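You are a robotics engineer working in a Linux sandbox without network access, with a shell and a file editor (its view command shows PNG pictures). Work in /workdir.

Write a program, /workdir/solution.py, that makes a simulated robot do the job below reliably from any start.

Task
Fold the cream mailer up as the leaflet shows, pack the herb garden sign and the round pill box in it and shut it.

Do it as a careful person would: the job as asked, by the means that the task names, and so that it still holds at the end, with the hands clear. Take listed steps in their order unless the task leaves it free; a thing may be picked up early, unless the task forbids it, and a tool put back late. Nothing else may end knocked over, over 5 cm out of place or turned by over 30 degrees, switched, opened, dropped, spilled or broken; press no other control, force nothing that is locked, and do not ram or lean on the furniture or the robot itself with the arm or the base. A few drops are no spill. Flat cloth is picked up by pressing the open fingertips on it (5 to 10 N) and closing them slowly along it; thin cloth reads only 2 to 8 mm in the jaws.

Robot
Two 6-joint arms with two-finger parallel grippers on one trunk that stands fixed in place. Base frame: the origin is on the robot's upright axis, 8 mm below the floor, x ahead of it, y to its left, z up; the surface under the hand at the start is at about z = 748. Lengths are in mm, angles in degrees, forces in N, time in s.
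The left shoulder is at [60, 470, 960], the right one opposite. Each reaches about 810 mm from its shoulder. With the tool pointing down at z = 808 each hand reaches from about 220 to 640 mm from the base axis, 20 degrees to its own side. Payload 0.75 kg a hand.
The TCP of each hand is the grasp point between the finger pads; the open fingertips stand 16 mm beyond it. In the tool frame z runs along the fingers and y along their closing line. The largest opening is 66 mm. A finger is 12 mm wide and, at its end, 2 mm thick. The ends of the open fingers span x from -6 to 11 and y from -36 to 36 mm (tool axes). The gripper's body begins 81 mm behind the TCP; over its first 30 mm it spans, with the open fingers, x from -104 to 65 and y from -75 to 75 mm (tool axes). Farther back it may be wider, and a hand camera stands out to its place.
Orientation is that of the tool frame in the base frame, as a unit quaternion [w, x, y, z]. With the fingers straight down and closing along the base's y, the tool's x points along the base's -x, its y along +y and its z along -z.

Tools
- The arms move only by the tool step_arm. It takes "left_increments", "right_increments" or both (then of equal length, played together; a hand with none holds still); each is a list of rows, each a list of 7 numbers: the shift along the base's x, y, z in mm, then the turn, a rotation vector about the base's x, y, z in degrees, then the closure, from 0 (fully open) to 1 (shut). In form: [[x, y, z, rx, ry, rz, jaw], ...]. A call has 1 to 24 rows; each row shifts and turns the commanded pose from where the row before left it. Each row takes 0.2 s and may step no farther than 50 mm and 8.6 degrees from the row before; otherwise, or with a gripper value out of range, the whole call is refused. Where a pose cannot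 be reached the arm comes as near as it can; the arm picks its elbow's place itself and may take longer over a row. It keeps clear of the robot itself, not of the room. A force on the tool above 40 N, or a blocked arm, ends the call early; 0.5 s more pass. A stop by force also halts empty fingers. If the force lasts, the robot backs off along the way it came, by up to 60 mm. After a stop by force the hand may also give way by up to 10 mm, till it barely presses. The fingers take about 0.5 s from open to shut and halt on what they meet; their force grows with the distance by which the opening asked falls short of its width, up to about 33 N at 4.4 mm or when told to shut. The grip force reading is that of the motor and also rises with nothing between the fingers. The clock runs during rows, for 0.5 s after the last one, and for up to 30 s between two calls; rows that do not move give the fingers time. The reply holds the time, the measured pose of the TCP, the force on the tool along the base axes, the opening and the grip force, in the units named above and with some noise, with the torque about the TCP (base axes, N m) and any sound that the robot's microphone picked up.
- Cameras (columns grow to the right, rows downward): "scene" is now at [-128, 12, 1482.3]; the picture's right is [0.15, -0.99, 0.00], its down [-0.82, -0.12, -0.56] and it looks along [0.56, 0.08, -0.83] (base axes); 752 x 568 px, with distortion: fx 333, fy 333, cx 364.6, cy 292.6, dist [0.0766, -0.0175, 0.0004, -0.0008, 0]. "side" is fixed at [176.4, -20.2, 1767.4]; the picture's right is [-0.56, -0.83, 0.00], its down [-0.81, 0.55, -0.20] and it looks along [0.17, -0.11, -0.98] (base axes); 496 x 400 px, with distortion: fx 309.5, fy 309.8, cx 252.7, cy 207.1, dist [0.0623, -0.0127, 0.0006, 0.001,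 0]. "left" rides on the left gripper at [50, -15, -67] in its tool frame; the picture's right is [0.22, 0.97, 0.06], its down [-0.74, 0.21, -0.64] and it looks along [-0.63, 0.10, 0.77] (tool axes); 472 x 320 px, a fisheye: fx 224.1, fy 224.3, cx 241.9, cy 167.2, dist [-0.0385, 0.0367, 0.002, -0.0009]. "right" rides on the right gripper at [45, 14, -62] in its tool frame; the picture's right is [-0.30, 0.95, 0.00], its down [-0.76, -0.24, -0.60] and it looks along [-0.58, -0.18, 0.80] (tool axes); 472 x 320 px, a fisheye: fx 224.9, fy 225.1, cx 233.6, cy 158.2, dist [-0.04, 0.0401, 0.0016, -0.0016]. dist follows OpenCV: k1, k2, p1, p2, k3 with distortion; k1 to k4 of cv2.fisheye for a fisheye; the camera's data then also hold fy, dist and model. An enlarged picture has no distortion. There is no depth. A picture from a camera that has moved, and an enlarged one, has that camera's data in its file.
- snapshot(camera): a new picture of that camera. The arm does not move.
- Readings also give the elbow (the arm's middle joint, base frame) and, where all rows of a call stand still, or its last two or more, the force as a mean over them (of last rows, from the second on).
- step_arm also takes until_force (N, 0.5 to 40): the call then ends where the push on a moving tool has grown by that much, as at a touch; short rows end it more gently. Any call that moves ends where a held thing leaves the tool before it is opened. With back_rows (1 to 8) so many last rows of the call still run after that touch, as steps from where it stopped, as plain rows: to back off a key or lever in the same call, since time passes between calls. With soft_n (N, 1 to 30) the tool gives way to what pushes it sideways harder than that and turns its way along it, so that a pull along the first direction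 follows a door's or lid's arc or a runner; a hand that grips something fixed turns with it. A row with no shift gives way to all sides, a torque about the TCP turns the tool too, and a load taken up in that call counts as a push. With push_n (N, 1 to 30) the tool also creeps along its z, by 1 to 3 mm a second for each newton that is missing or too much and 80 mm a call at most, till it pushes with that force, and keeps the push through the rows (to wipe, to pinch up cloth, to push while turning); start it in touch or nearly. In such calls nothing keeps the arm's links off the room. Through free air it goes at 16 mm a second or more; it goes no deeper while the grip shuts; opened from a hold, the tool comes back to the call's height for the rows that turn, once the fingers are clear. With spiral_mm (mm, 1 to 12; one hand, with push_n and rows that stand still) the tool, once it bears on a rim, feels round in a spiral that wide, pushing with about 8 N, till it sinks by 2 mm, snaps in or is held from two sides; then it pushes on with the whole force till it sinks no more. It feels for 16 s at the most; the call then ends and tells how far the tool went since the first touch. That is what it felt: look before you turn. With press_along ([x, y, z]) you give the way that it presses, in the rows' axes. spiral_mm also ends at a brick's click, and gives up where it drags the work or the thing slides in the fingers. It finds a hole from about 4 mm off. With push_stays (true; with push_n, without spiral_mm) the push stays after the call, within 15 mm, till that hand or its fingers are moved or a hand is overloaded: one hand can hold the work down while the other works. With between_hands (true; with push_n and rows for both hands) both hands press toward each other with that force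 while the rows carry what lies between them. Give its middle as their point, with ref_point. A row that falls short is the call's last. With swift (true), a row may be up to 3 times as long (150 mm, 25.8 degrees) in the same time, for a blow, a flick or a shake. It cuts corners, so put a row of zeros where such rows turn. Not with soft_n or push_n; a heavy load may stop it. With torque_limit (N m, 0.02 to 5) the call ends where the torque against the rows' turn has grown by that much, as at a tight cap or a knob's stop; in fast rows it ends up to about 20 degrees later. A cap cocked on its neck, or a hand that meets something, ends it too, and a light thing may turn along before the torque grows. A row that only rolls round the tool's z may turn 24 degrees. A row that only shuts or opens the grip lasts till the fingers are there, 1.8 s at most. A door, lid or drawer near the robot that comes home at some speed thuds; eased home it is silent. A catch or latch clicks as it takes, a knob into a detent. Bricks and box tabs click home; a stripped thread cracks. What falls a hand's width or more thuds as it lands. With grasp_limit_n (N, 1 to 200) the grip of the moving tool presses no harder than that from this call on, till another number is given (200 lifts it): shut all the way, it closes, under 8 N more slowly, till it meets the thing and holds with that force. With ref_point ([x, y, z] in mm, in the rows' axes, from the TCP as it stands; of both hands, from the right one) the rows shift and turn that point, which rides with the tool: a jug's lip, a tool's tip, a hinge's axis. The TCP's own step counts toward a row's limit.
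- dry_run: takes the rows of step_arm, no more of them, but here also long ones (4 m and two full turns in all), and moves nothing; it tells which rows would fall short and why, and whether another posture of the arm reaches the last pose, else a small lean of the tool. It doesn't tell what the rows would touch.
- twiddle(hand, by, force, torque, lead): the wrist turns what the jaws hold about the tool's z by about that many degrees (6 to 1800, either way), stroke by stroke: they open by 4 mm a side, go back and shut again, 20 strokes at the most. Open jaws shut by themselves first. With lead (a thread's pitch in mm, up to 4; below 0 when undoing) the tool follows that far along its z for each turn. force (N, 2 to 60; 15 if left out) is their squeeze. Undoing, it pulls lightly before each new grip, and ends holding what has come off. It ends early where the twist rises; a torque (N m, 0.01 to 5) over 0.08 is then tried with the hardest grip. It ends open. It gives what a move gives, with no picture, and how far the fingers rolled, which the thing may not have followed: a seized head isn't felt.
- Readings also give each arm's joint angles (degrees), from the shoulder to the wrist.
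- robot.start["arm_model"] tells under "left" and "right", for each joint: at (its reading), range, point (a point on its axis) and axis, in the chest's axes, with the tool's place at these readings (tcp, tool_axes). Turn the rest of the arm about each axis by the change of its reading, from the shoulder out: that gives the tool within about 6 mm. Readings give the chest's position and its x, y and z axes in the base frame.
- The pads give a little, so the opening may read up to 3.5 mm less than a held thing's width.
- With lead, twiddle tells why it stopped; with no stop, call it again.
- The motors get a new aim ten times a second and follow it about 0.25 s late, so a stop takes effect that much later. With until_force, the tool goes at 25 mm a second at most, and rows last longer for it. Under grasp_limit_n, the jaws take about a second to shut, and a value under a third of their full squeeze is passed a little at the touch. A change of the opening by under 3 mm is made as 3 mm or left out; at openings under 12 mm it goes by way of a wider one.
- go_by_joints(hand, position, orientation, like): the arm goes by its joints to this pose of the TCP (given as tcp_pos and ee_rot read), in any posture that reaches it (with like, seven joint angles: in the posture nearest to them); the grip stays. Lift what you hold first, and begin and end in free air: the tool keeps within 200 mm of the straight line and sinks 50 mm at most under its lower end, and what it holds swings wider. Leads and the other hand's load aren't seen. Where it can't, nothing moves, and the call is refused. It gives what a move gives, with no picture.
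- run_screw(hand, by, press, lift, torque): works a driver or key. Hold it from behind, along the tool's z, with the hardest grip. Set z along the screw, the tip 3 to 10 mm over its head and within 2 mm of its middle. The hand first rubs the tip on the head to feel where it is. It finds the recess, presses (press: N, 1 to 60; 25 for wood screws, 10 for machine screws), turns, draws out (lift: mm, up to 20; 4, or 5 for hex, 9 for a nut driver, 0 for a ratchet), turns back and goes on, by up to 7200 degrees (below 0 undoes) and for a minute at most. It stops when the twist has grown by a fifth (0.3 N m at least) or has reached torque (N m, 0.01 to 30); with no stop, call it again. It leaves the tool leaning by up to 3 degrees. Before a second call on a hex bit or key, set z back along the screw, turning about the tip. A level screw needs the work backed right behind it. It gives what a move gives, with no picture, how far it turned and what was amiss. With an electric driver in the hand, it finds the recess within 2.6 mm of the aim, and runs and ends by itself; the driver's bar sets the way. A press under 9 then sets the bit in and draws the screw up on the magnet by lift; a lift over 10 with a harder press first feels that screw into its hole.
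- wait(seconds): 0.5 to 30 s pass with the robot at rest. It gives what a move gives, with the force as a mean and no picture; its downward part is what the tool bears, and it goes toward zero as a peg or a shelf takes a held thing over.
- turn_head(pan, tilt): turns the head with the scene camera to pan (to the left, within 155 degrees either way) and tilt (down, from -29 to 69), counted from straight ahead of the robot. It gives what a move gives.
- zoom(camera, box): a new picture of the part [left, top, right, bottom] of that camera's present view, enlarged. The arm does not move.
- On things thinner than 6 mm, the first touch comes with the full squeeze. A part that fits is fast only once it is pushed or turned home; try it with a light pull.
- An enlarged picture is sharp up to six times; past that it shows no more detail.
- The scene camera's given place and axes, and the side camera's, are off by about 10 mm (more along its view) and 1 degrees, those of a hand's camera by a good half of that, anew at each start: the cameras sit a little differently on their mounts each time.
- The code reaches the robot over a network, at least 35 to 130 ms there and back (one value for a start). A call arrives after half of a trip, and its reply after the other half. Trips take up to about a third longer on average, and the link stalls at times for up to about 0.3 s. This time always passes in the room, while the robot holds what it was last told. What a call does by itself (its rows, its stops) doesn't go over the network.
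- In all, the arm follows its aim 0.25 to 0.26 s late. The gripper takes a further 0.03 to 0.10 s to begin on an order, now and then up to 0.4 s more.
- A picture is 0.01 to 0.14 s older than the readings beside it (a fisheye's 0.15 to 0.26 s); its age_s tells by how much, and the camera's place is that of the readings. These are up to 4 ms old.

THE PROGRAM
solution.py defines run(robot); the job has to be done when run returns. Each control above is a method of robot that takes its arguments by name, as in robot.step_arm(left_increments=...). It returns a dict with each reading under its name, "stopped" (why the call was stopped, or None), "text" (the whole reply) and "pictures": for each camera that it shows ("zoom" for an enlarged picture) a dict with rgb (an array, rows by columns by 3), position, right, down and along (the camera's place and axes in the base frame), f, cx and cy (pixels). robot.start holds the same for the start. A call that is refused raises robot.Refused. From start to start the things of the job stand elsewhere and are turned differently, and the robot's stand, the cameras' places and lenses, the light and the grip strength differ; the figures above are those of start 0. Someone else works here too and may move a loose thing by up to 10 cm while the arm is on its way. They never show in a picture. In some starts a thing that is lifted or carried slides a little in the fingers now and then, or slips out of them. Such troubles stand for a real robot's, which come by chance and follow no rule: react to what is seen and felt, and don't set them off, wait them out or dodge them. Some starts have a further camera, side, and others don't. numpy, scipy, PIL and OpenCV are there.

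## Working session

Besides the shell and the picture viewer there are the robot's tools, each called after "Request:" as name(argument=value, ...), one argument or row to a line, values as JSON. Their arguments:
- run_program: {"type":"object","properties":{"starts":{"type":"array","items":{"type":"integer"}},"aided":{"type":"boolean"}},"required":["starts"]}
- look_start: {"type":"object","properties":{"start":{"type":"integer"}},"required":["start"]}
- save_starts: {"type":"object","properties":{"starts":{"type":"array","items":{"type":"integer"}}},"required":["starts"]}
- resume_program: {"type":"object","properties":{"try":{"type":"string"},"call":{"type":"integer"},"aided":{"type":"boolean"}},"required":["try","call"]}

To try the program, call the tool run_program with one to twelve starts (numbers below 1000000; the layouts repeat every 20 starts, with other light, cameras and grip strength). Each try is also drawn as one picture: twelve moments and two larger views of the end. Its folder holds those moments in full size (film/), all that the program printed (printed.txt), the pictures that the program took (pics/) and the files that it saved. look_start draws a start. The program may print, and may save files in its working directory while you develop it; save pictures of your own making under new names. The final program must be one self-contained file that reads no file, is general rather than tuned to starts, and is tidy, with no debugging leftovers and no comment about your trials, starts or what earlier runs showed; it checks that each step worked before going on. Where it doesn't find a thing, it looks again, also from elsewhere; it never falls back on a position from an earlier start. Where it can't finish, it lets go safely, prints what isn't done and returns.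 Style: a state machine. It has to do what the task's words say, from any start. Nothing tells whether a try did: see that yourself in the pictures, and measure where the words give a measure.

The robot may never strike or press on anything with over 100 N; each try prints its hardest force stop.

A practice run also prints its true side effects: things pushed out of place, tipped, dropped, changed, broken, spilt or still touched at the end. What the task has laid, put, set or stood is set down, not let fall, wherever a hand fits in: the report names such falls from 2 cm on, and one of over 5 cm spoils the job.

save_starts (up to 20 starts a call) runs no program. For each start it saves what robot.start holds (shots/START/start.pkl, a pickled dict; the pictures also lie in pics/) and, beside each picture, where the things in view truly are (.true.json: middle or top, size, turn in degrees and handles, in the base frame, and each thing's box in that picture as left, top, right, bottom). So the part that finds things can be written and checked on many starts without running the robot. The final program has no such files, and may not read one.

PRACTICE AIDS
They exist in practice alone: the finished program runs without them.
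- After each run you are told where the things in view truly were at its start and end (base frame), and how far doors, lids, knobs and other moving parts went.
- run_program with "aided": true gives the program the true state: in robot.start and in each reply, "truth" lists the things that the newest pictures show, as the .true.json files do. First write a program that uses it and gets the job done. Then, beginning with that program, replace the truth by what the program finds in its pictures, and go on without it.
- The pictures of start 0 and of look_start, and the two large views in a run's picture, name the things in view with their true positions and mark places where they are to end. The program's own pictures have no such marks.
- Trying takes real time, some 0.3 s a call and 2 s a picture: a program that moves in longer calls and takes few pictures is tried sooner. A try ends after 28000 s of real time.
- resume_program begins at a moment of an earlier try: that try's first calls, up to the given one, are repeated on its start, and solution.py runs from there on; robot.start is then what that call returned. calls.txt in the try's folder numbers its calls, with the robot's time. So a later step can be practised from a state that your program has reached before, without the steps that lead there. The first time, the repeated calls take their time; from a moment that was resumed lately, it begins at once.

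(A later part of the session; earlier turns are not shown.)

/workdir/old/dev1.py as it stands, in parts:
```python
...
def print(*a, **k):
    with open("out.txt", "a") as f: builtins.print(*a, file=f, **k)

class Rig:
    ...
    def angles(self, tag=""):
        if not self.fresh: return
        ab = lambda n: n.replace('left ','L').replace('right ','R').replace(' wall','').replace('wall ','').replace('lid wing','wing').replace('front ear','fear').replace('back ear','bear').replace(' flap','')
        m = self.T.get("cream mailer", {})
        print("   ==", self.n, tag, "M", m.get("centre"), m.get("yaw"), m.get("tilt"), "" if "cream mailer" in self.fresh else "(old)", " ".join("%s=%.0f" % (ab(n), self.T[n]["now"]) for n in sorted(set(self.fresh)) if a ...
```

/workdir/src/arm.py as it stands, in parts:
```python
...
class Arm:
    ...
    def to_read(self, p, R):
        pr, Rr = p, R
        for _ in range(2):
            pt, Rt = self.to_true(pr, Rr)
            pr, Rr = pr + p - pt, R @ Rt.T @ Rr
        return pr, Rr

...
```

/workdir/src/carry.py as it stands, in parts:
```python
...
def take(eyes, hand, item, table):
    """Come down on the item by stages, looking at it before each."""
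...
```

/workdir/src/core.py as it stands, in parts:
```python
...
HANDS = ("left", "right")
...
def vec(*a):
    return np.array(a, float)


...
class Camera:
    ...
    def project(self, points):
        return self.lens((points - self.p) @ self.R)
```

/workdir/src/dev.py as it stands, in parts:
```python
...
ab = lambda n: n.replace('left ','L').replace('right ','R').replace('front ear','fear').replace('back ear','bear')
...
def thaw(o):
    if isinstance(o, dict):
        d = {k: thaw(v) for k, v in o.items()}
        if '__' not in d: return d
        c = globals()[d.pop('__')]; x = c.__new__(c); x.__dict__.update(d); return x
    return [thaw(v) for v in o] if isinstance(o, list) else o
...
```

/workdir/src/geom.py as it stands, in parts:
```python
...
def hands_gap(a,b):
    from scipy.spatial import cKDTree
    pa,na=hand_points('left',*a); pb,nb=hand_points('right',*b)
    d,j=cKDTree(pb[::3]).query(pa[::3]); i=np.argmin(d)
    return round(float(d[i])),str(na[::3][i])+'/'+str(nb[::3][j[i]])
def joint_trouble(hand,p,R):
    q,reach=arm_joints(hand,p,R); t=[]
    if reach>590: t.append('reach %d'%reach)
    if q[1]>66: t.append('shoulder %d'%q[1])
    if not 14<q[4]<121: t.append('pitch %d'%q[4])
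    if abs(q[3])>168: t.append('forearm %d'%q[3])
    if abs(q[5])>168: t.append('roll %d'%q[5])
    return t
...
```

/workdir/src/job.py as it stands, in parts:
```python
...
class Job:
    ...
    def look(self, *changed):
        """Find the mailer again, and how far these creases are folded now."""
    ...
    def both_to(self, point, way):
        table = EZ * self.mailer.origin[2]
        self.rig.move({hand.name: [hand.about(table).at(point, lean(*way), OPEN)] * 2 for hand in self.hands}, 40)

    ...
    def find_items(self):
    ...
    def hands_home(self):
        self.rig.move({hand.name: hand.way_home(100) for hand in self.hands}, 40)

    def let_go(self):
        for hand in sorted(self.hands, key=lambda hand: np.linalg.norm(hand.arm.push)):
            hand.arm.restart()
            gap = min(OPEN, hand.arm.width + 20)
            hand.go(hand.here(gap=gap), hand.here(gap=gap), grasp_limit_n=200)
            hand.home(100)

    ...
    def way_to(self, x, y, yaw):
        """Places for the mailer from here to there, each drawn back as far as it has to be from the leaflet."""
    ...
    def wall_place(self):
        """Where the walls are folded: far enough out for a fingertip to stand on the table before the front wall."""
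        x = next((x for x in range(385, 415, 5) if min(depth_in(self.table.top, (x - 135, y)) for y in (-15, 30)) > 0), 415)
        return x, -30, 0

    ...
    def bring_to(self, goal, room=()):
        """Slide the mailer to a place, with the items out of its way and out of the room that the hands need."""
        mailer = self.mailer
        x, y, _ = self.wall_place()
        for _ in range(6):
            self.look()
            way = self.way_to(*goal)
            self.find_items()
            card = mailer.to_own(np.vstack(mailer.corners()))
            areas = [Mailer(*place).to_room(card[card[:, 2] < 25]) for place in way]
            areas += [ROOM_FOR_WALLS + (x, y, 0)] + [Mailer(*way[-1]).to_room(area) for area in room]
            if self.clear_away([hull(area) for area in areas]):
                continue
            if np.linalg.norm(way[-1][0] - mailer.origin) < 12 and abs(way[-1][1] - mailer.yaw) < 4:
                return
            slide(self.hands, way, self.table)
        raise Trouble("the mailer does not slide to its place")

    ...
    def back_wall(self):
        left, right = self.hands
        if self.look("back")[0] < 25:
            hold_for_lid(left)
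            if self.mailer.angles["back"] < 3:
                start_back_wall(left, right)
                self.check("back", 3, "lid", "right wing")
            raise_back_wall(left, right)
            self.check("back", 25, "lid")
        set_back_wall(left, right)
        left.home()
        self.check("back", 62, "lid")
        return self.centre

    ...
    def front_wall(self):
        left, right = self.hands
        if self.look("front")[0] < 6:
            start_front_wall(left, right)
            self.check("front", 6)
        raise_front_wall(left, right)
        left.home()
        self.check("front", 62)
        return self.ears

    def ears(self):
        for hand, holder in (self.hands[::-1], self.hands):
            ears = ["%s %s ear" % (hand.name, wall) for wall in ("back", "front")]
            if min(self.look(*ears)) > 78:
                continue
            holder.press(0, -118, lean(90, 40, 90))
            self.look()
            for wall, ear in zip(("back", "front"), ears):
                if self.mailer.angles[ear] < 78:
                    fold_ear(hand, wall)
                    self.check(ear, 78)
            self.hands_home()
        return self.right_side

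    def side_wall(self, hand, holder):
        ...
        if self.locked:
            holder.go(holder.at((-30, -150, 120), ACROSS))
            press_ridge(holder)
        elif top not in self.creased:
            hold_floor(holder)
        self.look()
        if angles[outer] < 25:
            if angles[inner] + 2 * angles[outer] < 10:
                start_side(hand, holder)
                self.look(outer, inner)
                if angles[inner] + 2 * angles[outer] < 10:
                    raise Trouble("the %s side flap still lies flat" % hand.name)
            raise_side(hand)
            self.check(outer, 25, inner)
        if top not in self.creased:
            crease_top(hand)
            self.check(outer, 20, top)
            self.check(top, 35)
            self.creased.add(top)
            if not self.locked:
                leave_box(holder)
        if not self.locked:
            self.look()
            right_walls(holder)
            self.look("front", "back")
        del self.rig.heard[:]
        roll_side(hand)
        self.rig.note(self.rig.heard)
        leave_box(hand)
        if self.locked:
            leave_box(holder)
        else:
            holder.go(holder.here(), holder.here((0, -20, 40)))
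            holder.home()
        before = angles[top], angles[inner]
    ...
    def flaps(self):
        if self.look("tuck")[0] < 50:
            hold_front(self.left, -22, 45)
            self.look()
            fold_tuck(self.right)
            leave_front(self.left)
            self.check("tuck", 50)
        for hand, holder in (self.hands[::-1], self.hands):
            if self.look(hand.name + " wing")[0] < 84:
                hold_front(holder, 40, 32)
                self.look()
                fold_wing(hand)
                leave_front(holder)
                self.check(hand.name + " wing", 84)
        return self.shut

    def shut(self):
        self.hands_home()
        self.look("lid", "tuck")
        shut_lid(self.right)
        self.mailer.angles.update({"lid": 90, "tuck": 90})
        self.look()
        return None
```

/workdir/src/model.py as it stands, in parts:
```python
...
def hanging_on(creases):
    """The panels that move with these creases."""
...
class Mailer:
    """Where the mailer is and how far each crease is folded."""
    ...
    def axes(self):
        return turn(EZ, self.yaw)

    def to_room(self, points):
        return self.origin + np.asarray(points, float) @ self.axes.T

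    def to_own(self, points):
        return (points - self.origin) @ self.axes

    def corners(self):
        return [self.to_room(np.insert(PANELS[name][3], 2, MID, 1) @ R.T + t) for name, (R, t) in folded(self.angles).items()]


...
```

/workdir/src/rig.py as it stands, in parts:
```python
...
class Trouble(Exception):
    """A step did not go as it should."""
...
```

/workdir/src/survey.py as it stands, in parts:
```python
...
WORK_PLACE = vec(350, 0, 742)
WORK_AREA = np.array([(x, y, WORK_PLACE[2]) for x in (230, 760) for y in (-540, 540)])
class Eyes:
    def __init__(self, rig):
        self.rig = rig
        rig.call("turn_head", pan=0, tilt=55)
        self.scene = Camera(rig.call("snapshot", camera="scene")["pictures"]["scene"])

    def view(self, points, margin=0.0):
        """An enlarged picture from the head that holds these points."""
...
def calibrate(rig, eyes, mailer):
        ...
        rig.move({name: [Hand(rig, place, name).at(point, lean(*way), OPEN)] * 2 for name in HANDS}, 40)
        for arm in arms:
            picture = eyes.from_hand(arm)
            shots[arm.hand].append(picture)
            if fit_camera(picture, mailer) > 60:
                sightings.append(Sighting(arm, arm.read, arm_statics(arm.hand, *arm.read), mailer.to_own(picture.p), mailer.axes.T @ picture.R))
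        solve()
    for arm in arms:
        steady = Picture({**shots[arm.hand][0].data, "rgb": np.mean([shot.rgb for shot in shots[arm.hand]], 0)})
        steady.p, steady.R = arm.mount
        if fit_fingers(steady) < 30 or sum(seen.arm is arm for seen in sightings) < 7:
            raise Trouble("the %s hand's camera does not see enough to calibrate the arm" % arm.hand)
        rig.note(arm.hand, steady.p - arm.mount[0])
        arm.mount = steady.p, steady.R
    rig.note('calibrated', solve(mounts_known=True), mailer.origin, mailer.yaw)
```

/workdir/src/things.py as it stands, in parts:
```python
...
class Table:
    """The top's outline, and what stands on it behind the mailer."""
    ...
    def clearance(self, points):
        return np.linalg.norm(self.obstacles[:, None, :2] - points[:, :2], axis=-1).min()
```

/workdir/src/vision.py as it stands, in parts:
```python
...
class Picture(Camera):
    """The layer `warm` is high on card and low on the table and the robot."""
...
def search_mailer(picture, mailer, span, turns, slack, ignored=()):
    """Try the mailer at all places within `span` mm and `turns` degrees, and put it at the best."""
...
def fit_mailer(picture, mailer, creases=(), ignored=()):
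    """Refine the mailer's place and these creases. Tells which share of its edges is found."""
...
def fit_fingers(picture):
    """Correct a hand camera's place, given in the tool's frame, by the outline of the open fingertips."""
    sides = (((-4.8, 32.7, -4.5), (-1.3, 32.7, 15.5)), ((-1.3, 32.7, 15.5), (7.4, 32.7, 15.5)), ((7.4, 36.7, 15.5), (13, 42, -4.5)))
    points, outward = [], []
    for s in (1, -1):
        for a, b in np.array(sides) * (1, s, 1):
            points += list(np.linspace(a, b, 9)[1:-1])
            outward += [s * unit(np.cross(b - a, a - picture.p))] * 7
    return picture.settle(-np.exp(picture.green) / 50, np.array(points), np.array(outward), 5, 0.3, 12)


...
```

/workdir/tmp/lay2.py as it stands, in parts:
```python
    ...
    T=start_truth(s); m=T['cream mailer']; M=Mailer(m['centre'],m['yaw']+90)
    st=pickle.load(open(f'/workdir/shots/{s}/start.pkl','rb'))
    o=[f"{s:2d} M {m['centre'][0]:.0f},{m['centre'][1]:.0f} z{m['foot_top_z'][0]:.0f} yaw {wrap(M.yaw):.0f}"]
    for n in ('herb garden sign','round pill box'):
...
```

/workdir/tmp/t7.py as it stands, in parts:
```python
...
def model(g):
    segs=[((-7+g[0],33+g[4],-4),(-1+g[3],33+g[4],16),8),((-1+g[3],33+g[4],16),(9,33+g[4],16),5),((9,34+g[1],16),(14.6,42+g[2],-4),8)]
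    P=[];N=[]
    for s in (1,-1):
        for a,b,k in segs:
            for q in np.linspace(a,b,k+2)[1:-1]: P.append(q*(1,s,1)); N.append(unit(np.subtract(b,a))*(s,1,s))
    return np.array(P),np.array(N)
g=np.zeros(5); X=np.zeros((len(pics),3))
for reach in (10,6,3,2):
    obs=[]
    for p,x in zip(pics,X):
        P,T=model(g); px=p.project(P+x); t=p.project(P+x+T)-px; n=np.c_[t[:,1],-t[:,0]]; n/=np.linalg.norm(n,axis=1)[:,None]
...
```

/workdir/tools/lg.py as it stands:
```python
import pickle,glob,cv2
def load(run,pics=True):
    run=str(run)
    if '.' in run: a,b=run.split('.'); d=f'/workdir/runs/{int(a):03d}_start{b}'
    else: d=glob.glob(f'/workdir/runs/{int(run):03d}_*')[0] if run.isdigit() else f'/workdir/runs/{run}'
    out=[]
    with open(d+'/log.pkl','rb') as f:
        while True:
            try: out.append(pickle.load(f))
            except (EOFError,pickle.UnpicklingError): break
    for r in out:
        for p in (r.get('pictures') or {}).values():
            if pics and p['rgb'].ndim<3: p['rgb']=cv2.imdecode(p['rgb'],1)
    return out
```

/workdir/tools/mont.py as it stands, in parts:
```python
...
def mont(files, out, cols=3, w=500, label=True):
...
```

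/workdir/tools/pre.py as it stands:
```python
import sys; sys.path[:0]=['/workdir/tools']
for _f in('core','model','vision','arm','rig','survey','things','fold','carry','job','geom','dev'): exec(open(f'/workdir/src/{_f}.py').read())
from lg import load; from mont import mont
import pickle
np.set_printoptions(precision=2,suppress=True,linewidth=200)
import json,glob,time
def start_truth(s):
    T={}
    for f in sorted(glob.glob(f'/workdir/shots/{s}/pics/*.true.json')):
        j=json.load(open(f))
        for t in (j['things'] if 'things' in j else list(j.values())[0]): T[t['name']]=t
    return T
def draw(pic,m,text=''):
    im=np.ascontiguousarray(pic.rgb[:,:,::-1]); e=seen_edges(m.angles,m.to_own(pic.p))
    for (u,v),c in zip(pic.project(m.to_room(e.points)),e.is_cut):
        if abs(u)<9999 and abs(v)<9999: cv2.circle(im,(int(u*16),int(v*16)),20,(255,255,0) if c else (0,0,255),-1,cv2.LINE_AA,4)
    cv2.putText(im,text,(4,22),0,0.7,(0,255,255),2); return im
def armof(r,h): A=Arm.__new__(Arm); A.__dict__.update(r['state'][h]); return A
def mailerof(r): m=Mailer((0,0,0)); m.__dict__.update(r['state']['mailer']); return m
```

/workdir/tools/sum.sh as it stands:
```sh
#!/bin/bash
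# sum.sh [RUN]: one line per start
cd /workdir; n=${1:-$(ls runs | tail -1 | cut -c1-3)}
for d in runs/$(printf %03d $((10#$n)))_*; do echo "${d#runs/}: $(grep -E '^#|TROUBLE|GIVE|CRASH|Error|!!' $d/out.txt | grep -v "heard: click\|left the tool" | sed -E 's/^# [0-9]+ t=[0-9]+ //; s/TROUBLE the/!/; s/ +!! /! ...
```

Request:
run_program(
  starts=[7,11,14,18],
  aided=true,
)

```text
start 7: the program ran to its end; ended at 126 s after 119 calls; force stops 0; side effects: none; picture: runs/052_start7/film.png
truly, at the start (base frame, mm): cream mailer middle [231.0, -102.0, 739.0], turned -90.0 degrees; herb garden sign middle [241.0, -360.0, 745.0], turned 136.0 degrees; cream mailer inside top [235.0, -102.0, 740.0], turned -90.0 degrees; round pill box middle [318.0, 206.0, 746.0], turned 26.0 degrees; cream mailer left back ear middle [314.0, 6.0, 739.0], turned to 0.0 degrees (shut 90.0, open 0.0); cream mailer left outer wall middle [231.0, 17.0, 739.0], turned to -0.0 degrees (shut 90.0, open 0.0); cream mailer right lid wing middle [399.0, -201.0, 739.0], turned to 0.0 degrees (shut 90.0, open 0.0); cream mailer right back ear middle [315.0, -211.0, 739.0], turned to 0.0 degrees (shut 90.0, open 0.0); cream mailer left wall top middle [231.0, 50.0, 739.0], turned to 0.0 degrees (shut 90.0, open 0.0); cream mailer right inner wall middle [232.0, -289.0, 739.0], turned to 0.0 degrees (shut 90.0, open 0.0); cream mailer back wall middle [316.0, -102.0, 739.0], turned to -0.0 degrees (shut 90.0, open 0.0); cream mailer left inner wall middle [231.0, 84.0, 739.0], turned to 0.0 degrees (shut 90.0, open 0.0); cream mailer left lid wing middle [399.0, -3.0, 739.0], turned to 0.0 degrees (shut 90.0, open 0.0); cream mailer right wall top middle [232.0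, -255.0, 739.0], turned to 0.0 degrees (shut 90.0, open 0.0); cream mailer left front ear middle [148.0, 6.0, 739.0], turned to -0.0 degrees (shut 90.0, open 0.0); cream mailer lid middle [399.0, -102.0, 739.0], turned to -0.0 degrees (shut 90.0, open 0.0)
truly, at the end (base frame, mm): cream mailer middle [231.0, -102.0, 739.0], turned -90.0 degrees; herb garden sign middle [241.0, -360.0, 745.0], turned 136.0 degrees; cream mailer inside top [235.0, -102.0, 740.0], turned -90.0 degrees; round pill box middle [318.0, 206.0, 746.0], turned 26.0 degrees; cream mailer right lid wing middle [399.0, -201.0, 739.0], turned to 0.0 degrees (shut 90.0, open 0.0); cream mailer right back ear middle [315.0, -211.0, 739.0], turned to 0.0 degrees (shut 90.0, open 0.0); cream mailer right inner wall middle [232.0, -289.0, 739.0], turned to 0.0 degrees (shut 90.0, open 0.0); cream mailer right wall top middle [232.0, -255.0, 739.0], turned to 0.0 degrees (shut 90.0, open 0.0); cream mailer right outer wall middle [232.0, -221.0, 739.0], turned to -0.0 degrees (shut 90.0, open 0.0); cream mailer lid middle [399.0, -102.0, 739.0], turned to -0.0 degrees (shut 90.0, open 0.0); cream mailer back wall middle [316.0, -102.0, 739.0], turned to -0.0 degrees (shut 90.0, open 0.0); cream mailer tuck flap middle [478.0, -102.0, 739.0], turned to -0.0 degrees (shut 90.0, open 0.0); cream mailer left inner wall middle [231.0, 84.0, 739.0], turned to 0.0 degrees (shut 90.0, open 0.0); cream mailer left wall top middle [231.0, 50.0, 739.0], turned to 0.0 degrees (shut 90.0, open 0.0); cream mailer left back ear middle [314.0, 6.0, 739.0], turned to 0.0 degrees (shut 90.0, open 0.0); cream mailer left lid wing middle [399.0, -3.0, 739.0], turned to 0.0 degrees (shut 90.0, open 0.0)
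truly, parts that move: cream mailer left back ear turns from 90 (shut) to 0 (open) degrees: 0 at the start, 0 to 0 on the way, 0 at the end; cream mailer left outer wall turns from 90 (shut) to 0 (open) degrees: -0 at the start, -0 to -0 on the way, -0 at the end; cream mailer right lid wing turns from 90 (shut) to 0 (open) degrees: 0 at the start, 0 to 0 on the way, 0 at the end; cream mailer right back ear turns from 90 (shut) to 0 (open) degrees: 0 at the start, 0 to 0 on the way, 0 at the end; cream mailer left wall top turns from 90 (shut) to 0 (open) degrees: 0 at the start, 0 to 0 on the way, 0 at the end; cream mailer right inner wall turns from 90 (shut) to 0 (open) degrees: 0 at the start, 0 to 0 on the way, 0 at the end; cream mailer back wall turns from 90 (shut) to 0 (open) degrees: -0 at the start, -0 to -0 on the way, -0 at the end; cream mailer left inner wall turns from 90 (shut) to 0 (open) degrees: 0 at the start, 0 to 0 on the way, 0 at the end

start 11: the program ran to its end; ended at 40 s after 38 calls; force stops 0; side effects: none; picture: runs/052_start11/film.png
truly, at the start (base frame, mm): cream mailer middle [382.0, -139.0, 750.0], turned -119.0 degrees; herb garden sign middle [352.0, -384.0, 756.0], turned -61.0 degrees; cream mailer inside top [385.0, -141.0, 752.0], turned -119.0 degrees; round pill box middle [359.0, 175.0, 758.0], turned -25.0 degrees; cream mailer left front ear middle [362.0, -4.0, 750.0], turned to -0.0 degrees (shut 90.0, open 0.0); cream mailer left wall top middle [457.0, -6.0, 750.0], turned to 0.0 degrees (shut 90.0, open 0.0); cream mailer left outer wall middle [440.0, -35.0, 750.0], turned to -0.0 degrees (shut 90.0, open 0.0); cream mailer left inner wall middle [473.0, 23.0, 750.0], turned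 to 0.0 degrees (shut 90.0, open 0.0); cream mailer front wall middle [308.0, -98.0, 750.0], turned to 0.0 degrees (shut 90.0, open 0.0); cream mailer right inner wall middle [291.0, -301.0, 750.0], turned to 0.0 degrees (shut 90.0, open 0.0); cream mailer right wall top middle [307.0, -272.0, 750.0], turned to 0.0 degrees (shut 90.0, open 0.0); cream mailer right outer wall middle [324.0, -243.0, 750.0], turned to -0.0 degrees (shut 90.0, open 0.0); cream mailer right back ear middle [401.0, -274.0, 750.0], turned to 0.0 degrees (shut 90.0, open 0.0); cream mailer left back ear middle [508.0, -85.0, 750.0], turned to 0.0 degrees (shut 90.0, open 0.0); cream mailer right front ear middle [256.0, -193.0, 750.0], turned to -0.0 degrees (shut 90.0, open 0.0); cream mailer right lid wing middle [480.0, -308.0, 750.0], turned to 0.0 degrees (shut 90.0, open 0.0)
truly, at the end (base frame, mm): cream mailer middle [382.0, -139.0, 750.0], turned -119.0 degrees; herb garden sign middle [352.0, -384.0, 756.0], turned -61.0 degrees; cream mailer inside top [385.0, -141.0, 752.0], turned -119.0 degrees; round pill box middle [330.0, 88.0, 758.0], turned -25.0 degrees; cream mailer right back ear middle [401.0, -274.0, 750.0], turned to 0.0 degrees (shut 90.0, open 0.0); cream mailer right outer wall middle [324.0, -243.0, 750.0], turned to -0.0 degrees (shut 90.0, open 0.0); cream mailer right wall top middle [307.0, -272.0, 750.0], turned to 0.0 degrees (shut 90.0, open 0.0); cream mailer right inner wall middle [291.0, -301.0, 750.0], turned to 0.0 degrees (shut 90.0, open 0.0); cream mailer right lid wing middle [480.0, -308.0, 750.0], turned to 0.0 degrees (shut 90.0, open 0.0); cream mailer back wall middle [456.0, -180.0, 750.0], turned to -0.0 degrees (shut 90.0, open 0.0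); cream mailer right front ear middle [256.0, -193.0, 750.0], turned to -0.0 degrees (shut 90.0, open 0.0); cream mailer lid middle [528.0, -221.0, 750.0], turned to -0.0 degrees (shut 90.0, open 0.0); cream mailer front wall middle [308.0, -98.0, 750.0], turned to 0.0 degrees (shut 90.0, open 0.0); cream mailer tuck flap middle [597.0, -259.0, 750.0], turned to -0.0 degrees (shut 90.0, open 0.0); cream mailer left inner wall middle [473.0, 23.0, 750.0], turned to 0.0 degrees (shut 90.0, open 0.0); cream mailer left back ear middle [508.0, -85.0, 750.0], turned to 0.0 degrees (shut 90.0, open 0.0)
truly, parts that move: cream mailer left front ear turns from 90 (shut) to 0 (open) degrees: -0 at the start, -0 to -0 on the way, -0 at the end; cream mailer left wall top turns from 90 (shut) to 0 (open) degrees: 0 at the start, 0 to 0 on the way, 0 at the end; cream mailer left outer wall turns from 90 (shut) to 0 (open) degrees: -0 at the start, -0 to -0 on the way, -0 at the end; cream mailer left inner wall turns from 90 (shut) to 0 (open) degrees: 0 at the start, 0 to 0 on the way, 0 at the end; cream mailer front wall turns from 90 (shut) to 0 (open) degrees: 0 at the start, 0 to 0 on the way, 0 at the end; cream mailer right inner wall turns from 90 (shut) to 0 (open) degrees: 0 at the start, 0 to 0 on the way, 0 at the end; cream mailer right wall top turns from 90 (shut) to 0 (open) degrees: 0 at the start, 0 to 0 on the way, 0 at the end; cream mailer right outer wall turns from 90 (shut) to 0 (open) degrees: -0 at the start, -0 to -0 on the way, -0 at the end

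start 14: the program ran to its end; ended at 39 s after 38 calls; force stops 0; side effects: none; picture: runs/052_start14/film.png
truly, at the start (base frame, mm): cream mailer middle [339.0, 142.0, 734.0], turned -93.0 degrees; herb garden sign middle [334.0, -219.0, 740.0], turned -175.0 degrees; cream mailer inside top [343.0, 142.0, 735.0], turned -93.0 degrees; round pill box middle [245.0, 439.0, 741.0], turned 33.0 degrees; cream mailer left inner wall middle [348.0, 328.0, 734.0], turned to 0.0 degrees (shut 90.0, open 0.0); cream mailer left wall top middle [347.0, 295.0, 734.0], turned to 0.0 degrees (shut 90.0, open 0.0); cream mailer left outer wall middle [345.0, 261.0, 734.0], turned to -0.0 degrees (shut 90.0, open 0.0); cream mailer right inner wall middle [330.0, -43.0, 734.0], turned to 0.0 degrees (shut 90.0, open 0.0); cream mailer right wall top middle [332.0, -10.0, 734.0], turned to 0.0 degrees (shut 90.0, open 0.0); cream mailer right outer wall middle [333.0, 24.0, 734.0], turned to -0.0 degrees (shut 90.0, open 0.0); cream mailer left back ear middle [427.0, 247.0, 734.0], turned to 0.0 degrees (shut 90.0, open 0.0); cream mailer right front ear middle [251.0, 38.0, 734.0], turned to -0.0 degrees (shut 90.0, open 0.0); cream mailer left front ear middle [261.0, 255.0, 734.0], turned to -0.0 degrees (shut 90.0, open 0.0); cream mailer right back ear middle [417.0, 30.0, 734.0], turned to 0.0 degrees (shut 90.0, open 0.0); cream mailer left lid wing middle [512.0, 234.0, 734.0], turned to 0.0 degrees (shut 90.0, open 0.0); cream mailer front wall middle [255.0, 147.0, 734.0], turned to 0.0 degrees (shut 90.0, open 0.0)
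truly, at the end (base frame, mm): cream mailer middle [339.0, 142.0, 734.0], turned -93.0 degrees; herb garden sign middle [334.0, -219.0, 740.0], turned -175.0 degrees; cream mailer inside top [343.0, 142.0, 735.0], turned -93.0 degrees; round pill box middle [245.0, 439.0, 741.0], turned 33.0 degrees; cream mailer left back ear middle [427.0, 247.0, 734.0], turned to 0.0 degrees (shut 90.0, open 0.0); cream mailer left outer wall middle [345.0, 261.0, 734.0], turned to -0.0 degrees (shut 90.0, open 0.0); cream mailer left wall top middle [347.0, 295.0, 734.0], turned to 0.0 degrees (shut 90.0, open 0.0); cream mailer back wall middle [424.0, 138.0, 734.0], turned to -0.0 degrees (shut 90.0, open 0.0); cream mailer left inner wall middle [348.0, 328.0, 734.0], turned to 0.0 degrees (shut 90.0, open 0.0); cream mailer left lid wing middle [512.0, 234.0, 734.0], turned to 0.0 degrees (shut 90.0, open 0.0); cream mailer left front ear middle [261.0, 255.0, 734.0], turned to -0.0 degrees (shut 90.0, open 0.0); cream mailer lid middle [506.0, 134.0, 734.0], turned to -0.0 degrees (shut 90.0, open 0.0); cream mailer front wall middle [255.0, 147.0, 734.0], turned to 0.0 degrees (shut 90.0, open 0.0); cream mailer right back ear middle [417.0, 30.0, 734.0], turned to 0.0 degrees (shut 90.0, open 0.0); cream mailer right outer wall middle [333.0, 24.0, 734.0], turned to -0.0 degrees (shut 90.0, open 0.0); cream mailer tuck flap middle [586.0, 130.0, 734.0], turned to -0.0 degrees (shut 90.0, open 0.0)
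truly, parts that move: cream mailer left inner wall turns from 90 (shut) to 0 (open) degrees: 0 at the start, 0 to 0 on the way, 0 at the end; cream mailer left wall top turns from 90 (shut) to 0 (open) degrees: 0 at the start, 0 to 0 on the way, 0 at the end; cream mailer left outer wall turns from 90 (shut) to 0 (open) degrees: -0 at the start, -0 to -0 on the way, -0 at the end; cream mailer right inner wall turns from 90 (shut) to 0 (open) degrees: 0 at the start, 0 to 0 on the way, 0 at the end; cream mailer right wall top turns from 90 (shut) to 0 (open) degrees: 0 at the start, 0 to 0 on the way, 0 at the end; cream mailer right outer wall turns from 90 (shut) to 0 (open) degrees: -0 at the start, -0 to -0 on the way, -0 at the end; cream mailer left back ear turns from 90 (shut) to 0 (open) degrees: 0 at the start, 0 to 0 on the way, 0 at the end; cream mailer right front ear turns from 90 (shut) to 0 (open) degrees: -0 at the start, -0 to -0 on the way, -0 at the end

start 18: the program ran to its end; ended at 41 s after 38 calls; force stops 0; side effects: none; picture: runs/052_start18/film.png
truly, at the start (base frame, mm): cream mailer middle [324.0, 131.0, 735.0], turned -40.0 degrees; herb garden sign middle [312.0, -209.0, 742.0], turned 13.0 degrees; cream mailer inside top [326.0, 134.0, 736.0], turned -40.0 degrees; round pill box middle [326.0, 382.0, 742.0], turned -167.0 degrees; cream mailer left lid wing middle [355.0, 324.0, 735.0], turned to 0.0 degrees (shut 90.0, open 0.0); cream mailer lid middle [431.0, 260.0, 735.0], turned to -0.0 degrees (shut 90.0, open 0.0); cream mailer left back ear middle [293.0, 265.0, 735.0], turned to 0.0 degrees (shut 90.0, open 0.0); cream mailer front wall middle [270.0, 66.0, 735.0], turned to 0.0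 degrees (shut 90.0, open 0.0); cream mailer right front ear middle [354.0, -2.0, 735.0], turned to -0.0 degrees (shut 90.0, open 0.0); cream mailer back wall middle [378.0, 196.0, 735.0], turned to -0.0 degrees (shut 90.0, open 0.0); cream mailer tuck flap middle [481.0, 321.0, 735.0], turned to -0.0 degrees (shut 90.0, open 0.0); cream mailer right outer wall middle [415.0, 55.0, 735.0], turned to -0.0 degrees (shut 90.0, open 0.0); cream mailer left outer wall middle [232.0, 207.0, 735.0], turned to -0.0 degrees (shut 90.0, open 0.0); cream mailer right wall top middle [441.0, 33.0, 735.0], turned to 0.0 degrees (shut 90.0, open 0.0); cream mailer left front ear middle [187.0, 137.0, 735.0], turned to -0.0 degrees (shut 90.0, open 0.0); cream mailer left wall top middle [206.0, 229.0, 735.0], turned to 0.0 degrees (shut 90.0, open 0.0)
truly, at the end (base frame, mm): cream mailer middle [324.0, 131.0, 735.0], turned -40.0 degrees; herb garden sign middle [312.0, -209.0, 742.0], turned 13.0 degrees; cream mailer inside top [326.0, 134.0, 736.0], turned -40.0 degrees; round pill box middle [326.0, 382.0, 742.0], turned -167.0 degrees; cream mailer back wall middle [378.0, 196.0, 735.0], turned to -0.0 degrees (shut 90.0, open 0.0); cream mailer lid middle [431.0, 260.0, 735.0], turned to -0.0 degrees (shut 90.0, open 0.0); cream mailer left back ear middle [293.0, 265.0, 735.0], turned to 0.0 degrees (shut 90.0, open 0.0); cream mailer left lid wing middle [355.0, 324.0, 735.0], turned to 0.0 degrees (shut 90.0, open 0.0); cream mailer right lid wing middle [507.0, 196.0, 735.0], turned to 0.0 degrees (shut 90.0, open 0.0); cream mailer right back ear middle [460.0, 125.0, 735.0], turned to 0.0 degrees (shut 90.0, open 0.0); cream mailer tuck flap middle [481.0, 321.0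, 735.0], turned to -0.0 degrees (shut 90.0, open 0.0); cream mailer left outer wall middle [232.0, 207.0, 735.0], turned to -0.0 degrees (shut 90.0, open 0.0); cream mailer left wall top middle [206.0, 229.0, 735.0], turned to 0.0 degrees (shut 90.0, open 0.0); cream mailer right outer wall middle [415.0, 55.0, 735.0], turned to -0.0 degrees (shut 90.0, open 0.0); cream mailer front wall middle [270.0, 66.0, 735.0], turned to 0.0 degrees (shut 90.0, open 0.0); cream mailer left inner wall middle [181.0, 250.0, 735.0], turned to 0.0 degrees (shut 90.0, open 0.0)
truly, parts that move: cream mailer left lid wing turns from 90 (shut) to 0 (open) degrees: 0 at the start, 0 to 0 on the way, 0 at the end; cream mailer lid turns from 90 (shut) to 0 (open) degrees: -0 at the start, -0 to -0 on the way, -0 at the end; cream mailer left back ear turns from 90 (shut) to 0 (open) degrees: 0 at the start, 0 to 0 on the way, 0 at the end; cream mailer front wall turns from 90 (shut) to 0 (open) degrees: 0 at the start, 0 to 0 on the way, 0 at the end; cream mailer right front ear turns from 90 (shut) to 0 (open) degrees: -0 at the start, -0 to -0 on the way, -0 at the end; cream mailer back wall turns from 90 (shut) to 0 (open) degrees: -0 at the start, -0 to -0 on the way, -0 at the end; cream mailer tuck flap turns from 90 (shut) to 0 (open) degrees: -0 at the start, -0 to -0 on the way, -0 at the end; cream mailer right outer wall turns from 90 (shut) to 0 (open) degrees: -0 at the start, -0 to -0 on the way, -0 at the end
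```

```bash
cd /workdir; tools/sum.sh
```

```text
052_start11: survey|align|CRASH ce|AttributeError: 'NoneType' object has no attribute 'top'| t=39
052_start14: survey|align|CRASH ce|AttributeError: 'NoneType' object has no attribute 'top'| t=39
052_start18: survey|align|CRASH ce|AttributeError: 'NoneType' object has no attribute 'top'| t=41
052_start7: survey|! left hand's camera does not see enough to calibrate the arm|survey|! left hand's camera does not see enough to calibrate the arm|survey|! left hand's camera does not see enough to calibrate the arm|GIVE UP| t=86
```

```bash
cd /workdir && head -12 runs/052_start7/out.txt | cut -c1-150; grep -h "look\|calibrated" runs/052_start1*/out.txt | cut -c1-170; cat > tmp/t5.py <<'E'
exec(open('/workdir/tools/pre.py').read())
np.set_printoptions(precision=1)
class Replay(Rig):
    def __init__(s,run):
        L=load(run); s.L=iter([r for r in L if r['call']!='mark']); s.arms={h:thaw(L[0]['state'][h]) for h in HANDS}
    def call(s,name,**k):
        for r in s.L:
            if 'left_tcp_pos' in r:
                for a in s.arms.values(): a.take(r)
            if r['call']==name: return r
        raise Trouble('end')
    def move(s,*a,**k): pass
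    def note(s,*a): print('  ',*a)
ff=fit_fingers; fc=fit_camera; ims=[]
def fit_fingers(p):
    n=ff(p); print('fingers',n); ims.append(np.uint8(p.rgb[:,:,::-1])); return n
def fit_camera(p,m):
    n=fc(p,m); print(n,end=' '); return n
for run in sys.argv[1:]:
    g=Replay(run); m=Mailer(WORK_PLACE); eyes=Eyes(g); top=eyes.view(WORK_AREA)
    search_mailer(top,m,240,180,12); search_mailer(top,m,16,6,4); fit_mailer(top,m)
    pic=eyes.view(np.vstack(m.corners()),15); fit_camera(pic,m); eyes.scene.p,eyes.scene.R=pic.p,pic.R; H=[]
    try: calibrate(g,eyes,m)
    except Trouble as e: print(e)
mont(ims,'/workdir/tmp/m.png',2,472)
E
python3 tmp/t5.py 52.7 52.14
```

```text
# 0 t=0 survey
TROUBLE the left hand's camera does not see enough to calibrate the arm
   == 37 trouble off [-3.8  1.3] 0.2 
# 41 t=45 survey
TROUBLE the left hand's camera does not see enough to calibrate the arm
   == 76 trouble off [-3.5  1.4] 0.1 
# 80 t=86 survey
    103 l miss [-3.   3.2 -9.3] F [ 2.7 -1.7 -2.8] w 66.0
TROUBLE the left hand's camera does not see enough to calibrate the arm
   == 115 trouble off [-4.   1.4] 0.1 
GIVE UP
    . 36 calibrated [0.8 0.3 1.  0.6 0.9 0.7 0.8 0.8 0.6 0.4 0.2 0.5 0.5 0.4 0.6 0.7 0.4 0.7 0.7 1. ] [ 383.8 -139.6  747.4] -29.43
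   look 38 0.70 [ 383.6 -139.4] -29 off [-1.6 -0.4] 0.4 
    . 36 calibrated [0.5 0.6 0.9 0.4 0.6 0.6 0.5 0.8 1.  0.9 1.3 0.4 0.6 0.4 0.4 0.7 0.5 0.7 0.4 1.1] [332.9 145.5 731.7] -2.7
   look 38 0.65 [332.7 145.6] -3 off [ 6.4 -3.3] -0.3 
    . 36 calibrated [1.  1.1 0.8 0.7 0.5 1.2 1.3 0.8 1.1 0.7 1.2 0.3 0.8 0.9 0.8 0.5 0.4 0.4 1.2 1.2] [326.3 132.8 732.1] 50.74
   look 38 0.60 [326.8 133.2] 51 off [-3.5  0.8] -0.7 
198 243 181 107 146 161 139 90 137 118 69 185 121 186 185 171 157 171 171 146 107 fingers 28
the left hand's camera does not see enough to calibrate the arm
267 212 248 176 134 178 237 170 145 114 221 157 271 214 221 132 215 156 137 148 159 fingers 42
   left [-0.1  0.2  2.1]
fingers 42
   right [-0.3 -0.8  0.3]
   calibrated [0.5 0.8 0.8 0.5 0.6 0.6 0.5 0.8 0.8 0.9 1.1 0.4 0.6 0.3 0.5 0.7 0.5 0.7 0.3 1.1] [332.5 145.5 731.9] -2.6615815478120264
```

```bash
cd /workdir && python3 tmp/t5.py 52.7 >/dev/null; cp tmp/m.png tmp/m2.png; sed -i 's/np.mean(\[shot.rgb for shot in shots\[arm.hand\]\], 0)/np.percentile([shot.rgb for shot in shots[arm.hand]], 85, axis=0)/' src/survey.py && sed -i 's/n=ff(p); print(.fingers.,n)/p0=p.p; n=ff(p); print("fingers",n,p.p-p0)/' tmp/t5.py && python3 tmp/t5.py 52.7 52.14
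```

```text
198 243 181 107 146 161 139 90 137 118 69 185 121 186 185 171 157 171 171 146 107 fingers 28 [0.3 0.2 0.1]
the left hand's camera does not see enough to calibrate the arm
267 212 248 176 134 178 237 170 145 114 221 157 271 214 221 132 215 156 137 148 159 fingers 41 [-0.1  0.2  2.1]
   left [-0.1  0.2  2.1]
fingers 42 [-0.3 -0.8  0.3]
   right [-0.3 -0.8  0.3]
   calibrated [0.5 0.8 0.8 0.5 0.6 0.6 0.5 0.8 0.8 0.9 1.1 0.4 0.6 0.3 0.5 0.7 0.4 0.7 0.3 1.1] [332.5 145.5 731.9] -2.662665491200249
```

```bash
cd /workdir && python3 - <<'E'
s=open('tmp/t5.py').read()
s=s.replace("ims.append(np.uint8(p.rgb[:,:,::-1])); return n","""
    for s in (1,-1):
        c=np.int32(p.project(vec(5,s*33,4)))-40
        im=cv2.resize((255*(p.rgb[c[1]:c[1]+80,c[0]:c[0]+80,::-1]/255.)**.55).astype(np.uint8),None,fx=6,fy=6,interpolation=cv2.INTER_CUBIC)
        for a,b in np.array((((-4.8, 32.7, -4.5), (-1.3, 32.7, 15.5)), ((-1.3, 32.7, 15.5), (7.4, 32.7, 15.5)), ((7.4, 36.7, 15.5), (13, 42, -4.5))))*(1,s,1):
          for q in np.linspace(a,b,9)[1:-1]: cv2.circle(im,tuple(np.int32((p.project(q)-c+.5)*6)),2,(0,0,255),-1)
        ims.append(im)
    return n""")
open('tmp/t5.py','w').write(s)
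E
python3 tmp/t5.py 52.7 >/dev/null
```

```text
(no output)
```

View /workdir/tmp/m.png

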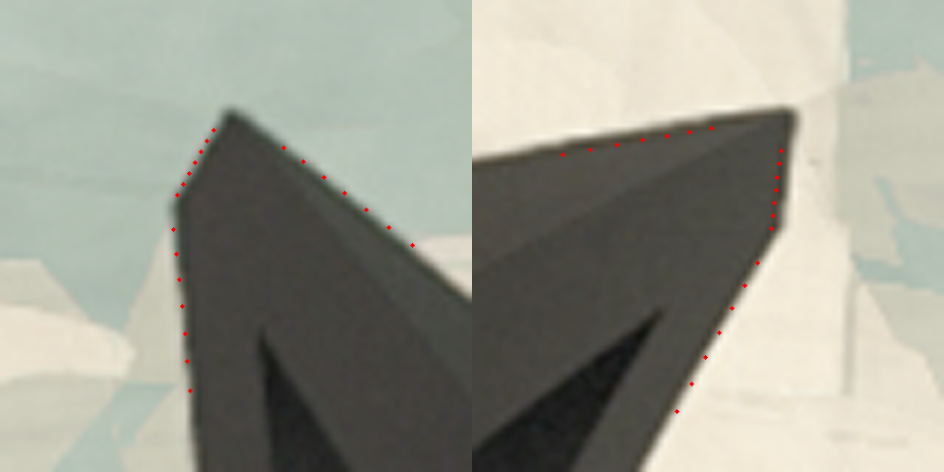

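```bash
cd /workdir && sed -i 's/np.array(outward), 5, 0.3, 12)/np.array(outward), 5, 0.8, 12)/' src/vision.py && sed -i 's/fit_fingers(steady) < 30/fit_fingers(steady) < 24/' src/survey.py && python3 tmp/t5.py 52.7 52.14 52.18 | grep -v "^   [lr]" | sed 's/^[0-9 ]*fingers/fingers/' && python3 - <<'E'
s=open('src/job.py').read()
s=s.replace("""        x, y, _ = self.wall_place()
        for _ in range(6):
            self.look()
            way = self.way_to(*goal)
            self.find_items()
""","""        for _ in range(6):
            self.find_items()
            self.look()
            way, (x, y, _) = self.way_to(*goal), self.wall_place()
""")
open('src/job.py','w').write(s)
E
cat > tools/pv.py <<'E'
# offline preview (no physics, perfect sight): pv.py [-v] STOP start...
exec(open('/workdir/tools/pre.py').read())
np.set_printoptions(precision=0)
V='-v' in sys.argv; args=[a for a in sys.argv[1:] if a!='-v']
def say(*a): print(*a)
SKIP=[]
class Fake(Rig):
    def __init__(s,st): s.arms={h:Arm(h,st) for h in HANDS}; s.heard=[]; s.t=0
    def peek(s,*a): pass
    def note(s,*a):
        if a[0]=='aside': print('  ',*a)
    def move(s,paths,speed=30,free=False,**o):
        P={h:s.rows(s.arms[h],p,speed) for h,p in paths.items()}; N=max(map(len,P.values())); worst={}; m=job.mailer; s.t+=N*.2+.6*np.ceil(N/24)
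        for i in range(N-1,-1,-1):
            S={}
            for h in HANDS:
                p,R,j=P[h][min(i,len(P[h])-1)][:3] if h in P else (*s.arms[h].aim,s.arms[h].jaw); S[h]=(p,R,max(66*(1-j),HELD.get(h,0)))
                if h not in P: continue
                for n,(d,part) in clearance(h,*S[h],m.origin,m.axes,m.angles,hanging_on(SKIP)).items():
                    if d<(10 if n=='slab' else 3) and d<worst.get(h[0]+':'+ab(n),(99,))[0]: worst[h[0]+':'+ab(n)]=(d,part,i)
                for t in joint_trouble(h,p,R): worst.setdefault(h[0]+':'+t.split()[0],(t,i))
            if i%2==0 or i==N-1:
                d,part=hands_gap(S['left'],S['right']) if np.linalg.norm(S['left'][0]-S['right'][0])<320 else (99,'')
                if d<12 and d<worst.get('hands',(99,))[0]: worst['hands']=(d,part,i)
        f=[f for f in traceback.extract_stack() if f.name not in('move','go','home','press','w')][-1]
        if worst: print("   ??",f.name,f.lineno,'|',N," ".join("%s%s"%(k,str(v).replace("'","").replace(", ",",")) for k,v in worst.items()))
        for h,rows in P.items():
            a=s.arms[h]; p,R,a.jaw,a.push=rows[-1]; a.aim=(p,R); a.read=a.to_read(p,R)
            if o.get('grasp_limit_n')==16: HELD[h]=48
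            if o.get('grasp_limit_n')==200: HELD[h]=0
            a.width=max(66*(1-a.jaw),HELD.get(h,0))
def effect(name,skip,sets):
    f=globals()[name]
    def w(*a,**k):
        F=lambda n:n.format(h=a[0].name,w=a[1] if len(a)>1 else '')
        SKIP[:]=map(F,skip); r=f(*a,**k); job.mailer.angles.update({F(n):v for n,v in sets.items()}); SKIP[:]=[]; g.heard.append('click'); return r
    globals()[name]=w
EARS=[f'{h} {w} ear' for h in HANDS for w in('front','back')]
for e in (('start_back_wall',['back'],{'back':6}),('raise_back_wall',['back'],{'back':38}),('set_back_wall',['back'],{'back':71}),('start_front_wall',['front'],{'front':12}),('raise_front_wall',['front'],{'front':70}),
  ('fold_ear',['{h} {w} ear'],{'{h} {w} ear':86}),('start_side',['{h} outer'],{'{h} inner':18}),('raise_side',['{h} outer'],{'{h} outer':44}),('crease_top',['{h} outer'],{'{h} top':53}),
  ('right_walls',EARS,{'front':90,'back':90}),('roll_side',['{h} outer']+EARS,{'{h} outer':90,'{h} top':82,'{h} inner':98}),('hold_front',['front'],{}),('leave_front',['front'],{}),('fold_tuck',['front','tuck'],{'tuck':61}),
  ('fold_wing',['front','{h} wing'],{'{h} wing':90}),('shut_lid',['lid'],{})): effect(*e)
def find_from_hand(eyes,hand,item,middle,span,enough=0):
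    if span==24: item.origin=middle; item.yaw=job.mailer.yaw
    return True
for s in args[1:]:
    st=pickle.load(open(f'/workdir/shots/{s}/start.pkl','rb')); T=start_truth(s); g=Fake(st); job=Job(g); m=job.mailer; HELD={}
    pic=Picture(st['pictures']['scene']); search_mailer(pic,m,240,180,12); search_mailer(pic,m,16,6,4); fit_mailer(pic,m); own=m.to_own(pic.p),m.axes.T@pic.R
    t=T['cream mailer']; m.origin=vec(*t['centre'][:2],t['foot_top_z'][0]); m.yaw=t['yaw']+90; pic.p,pic.R=m.to_room(own[0]),m.axes@own[1]
    for it in job.items: t=T[it.name]; it.origin=vec(*t['centre'][:2],m.origin[2]); it.yaw=t['yaw']; it.size=t['size'][0]/it.length
    job.table=Table(pic,m,job.items); job.look=lambda *c:[m.angles[n] for n in c]
    job.find_items=lambda:(job.both_to((290,-400,240),(90,10,90)),job.hands_home())
    state=job.align; print('START',s)
    while state and state.__name__!=args[0]:
        if V: print('#',state.__name__,'%.0f'%g.t)
        n=state.__name__; state=state()
        if n in('align','centre'): print('  ',n,m.origin)
E
python3 tools/pv.py -v end 6
```

```text
fingers 42 [ 0.2  0.  -0.9]
fingers 37 [-0.1 -0.7  0. ]
   calibrated [1.1 0.5 2.1 0.8 1.1 0.6 2.2 0.7 1.  1.1 0.5 0.8 0.9 0.4 1.4 1.  0.9 0.6 1.  0.9] [ 235.9 -102.6  735.7] -0.14278323298538756
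fingers 42 [-0.   0.3  2.1]
fingers 42 [-0.2 -1.   0.4]
   calibrated [0.5 0.8 1.  0.5 0.7 0.6 0.5 1.  0.7 0.9 1.1 0.4 0.6 0.3 0.5 0.7 0.3 0.7 0.3 1.1] [332.6 145.5 731.8] -2.668877514091732
fingers 42 [0.6 0.8 1.7]
fingers 36 [ 0.6 -0.5 -1.5]
   calibrated [0.8 1.1 1.2 0.6 0.5 1.3 1.2 0.5 1.1 0.7 0.7 0.5 0.8 1.1 1.  0.4 0.4 0.6 1.2 0.8] [326.  132.5 731.9] 50.680621183065306
START 6
# align 0
   align [327. -20. 745.]
# back_wall 19
# centre 84
   centre [385. -30. 745.]
# front_wall 101
   ?? raise_front_wall 126 | 16 r:slab(8,rail,1)
# ears 140
# right_side 196
   ?? leave_box 177 | 12 r:Router(0,tip+,3) r:Rtop(0,tip+,3) r:Rinner(0,tip-,3)
   ?? side_wall 258 | 5 l:Lfear(0,tip-,2) l:Lbear(0,tip+,2)
# left_side 279
   ?? press_ridge 273 | 7 r:Router(0,tip+,6) r:Rtop(0,tip+,6) r:Rinner(0,tip-,6)
   ?? start_side 185 | 2 r:Router(0,tip+,1) r:Rtop(0,tip+,1) r:Rinner(0,tip-,1)
   ?? start_side 190 | 9 r:Router(0,tip+,8) r:Rtop(0,tip+,8) r:Rinner(0,tip-,8)
   ?? leave_box 177 | 12 l:Louter(0,tip-,3) l:Ltop(0,tip+,3) l:Linner(0,tip+,3)
   ?? leave_box 177 | 12 r:Router(0,tip+,3) r:Rtop(0,tip+,3) r:Rinner(0,tip-,3)
# pack 352
   ?? release 79 | 2 r:Rinner(1,root+,1)
   ?? release 79 | 2 l:Ltop(2,root-,1) l:Linner(1,root-,1)
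# flaps 412
   ?? fold_tuck 304 | 18 r:Rwing(0,root-,17)
   ?? fold_tuck 306 | 26 r:Rwing(1,root-,0)
   ?? fold_wing 326 | 7 r:lid(0,tip-,6)
   ?? fold_wing 326 | 7 l:lid(0,tip+,6)
# shut 495
```

```bash
cd /workdir && python3 tools/pv.py back_wall $(seq 0 19) | tr '\n' ' ' | sed 's/START/\n/g; s/  */ /g'
```

```text
 0 aside [490. 260. 748.] 195.86985475054604 align [355. -20. 748.] 
 1 aside [ 310. -365. 746.] 152.55490814785344 align [319. -20. 746.] 
 2 aside [475. 305. 737.] 157.62296786953354 aside [ 280. -365. 737.] 30.675723300355934 align [355. -20. 737.] 
 3 ?? take 50 | 26 r:roll(roll 171,16) aside [ 535. -365. 742.] 143.75673897247393 ?? clear_away 131 | 26 r:roll(roll -168,13) align [303. -20. 742.] 
 4 aside [ 280. -395. 745.] 67.95586803212802 aside [490. 260. 745.] 60.81118318204309 align [331. -20. 745.] 
 5 aside [ 475. -395. 741.] 128.41339493993607 align [323. -20. 741.] 
 6 align [327. -20. 745.] 
 7 aside [ 295. -395. 737.] 64.35060217278468 aside [280. 305. 737.] 106.04244433244644 align [319. -20. 737.] 
 8 aside [ 280. -380. 738.] 75.66372975210778 align [319. -20. 738.] 
 9 aside [ 340. -425. 750.] 20.024984394500787 aside [520. 200. 750.] 7392.316574000952 aside [520. 200. 750.] 7336.558166563149 aside [520. 200. 750.] 7336.558166563149 aside [520. 200. 750.] 7336.558166563149 aside [520. 200. 750.] 7336.558166563149 aside [520. 200. 750.] 7336.558166563149 Traceback (most recent call last):
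  File "/workdir/tools/pv.py", line 56, in <module>
    n=state.__name__; state=state()
                            ~~~~~^^
  File "<string>", line 177, in align
  File "<string>", line 149, in bring_to
Trouble: the mailer does not slide to its place
```

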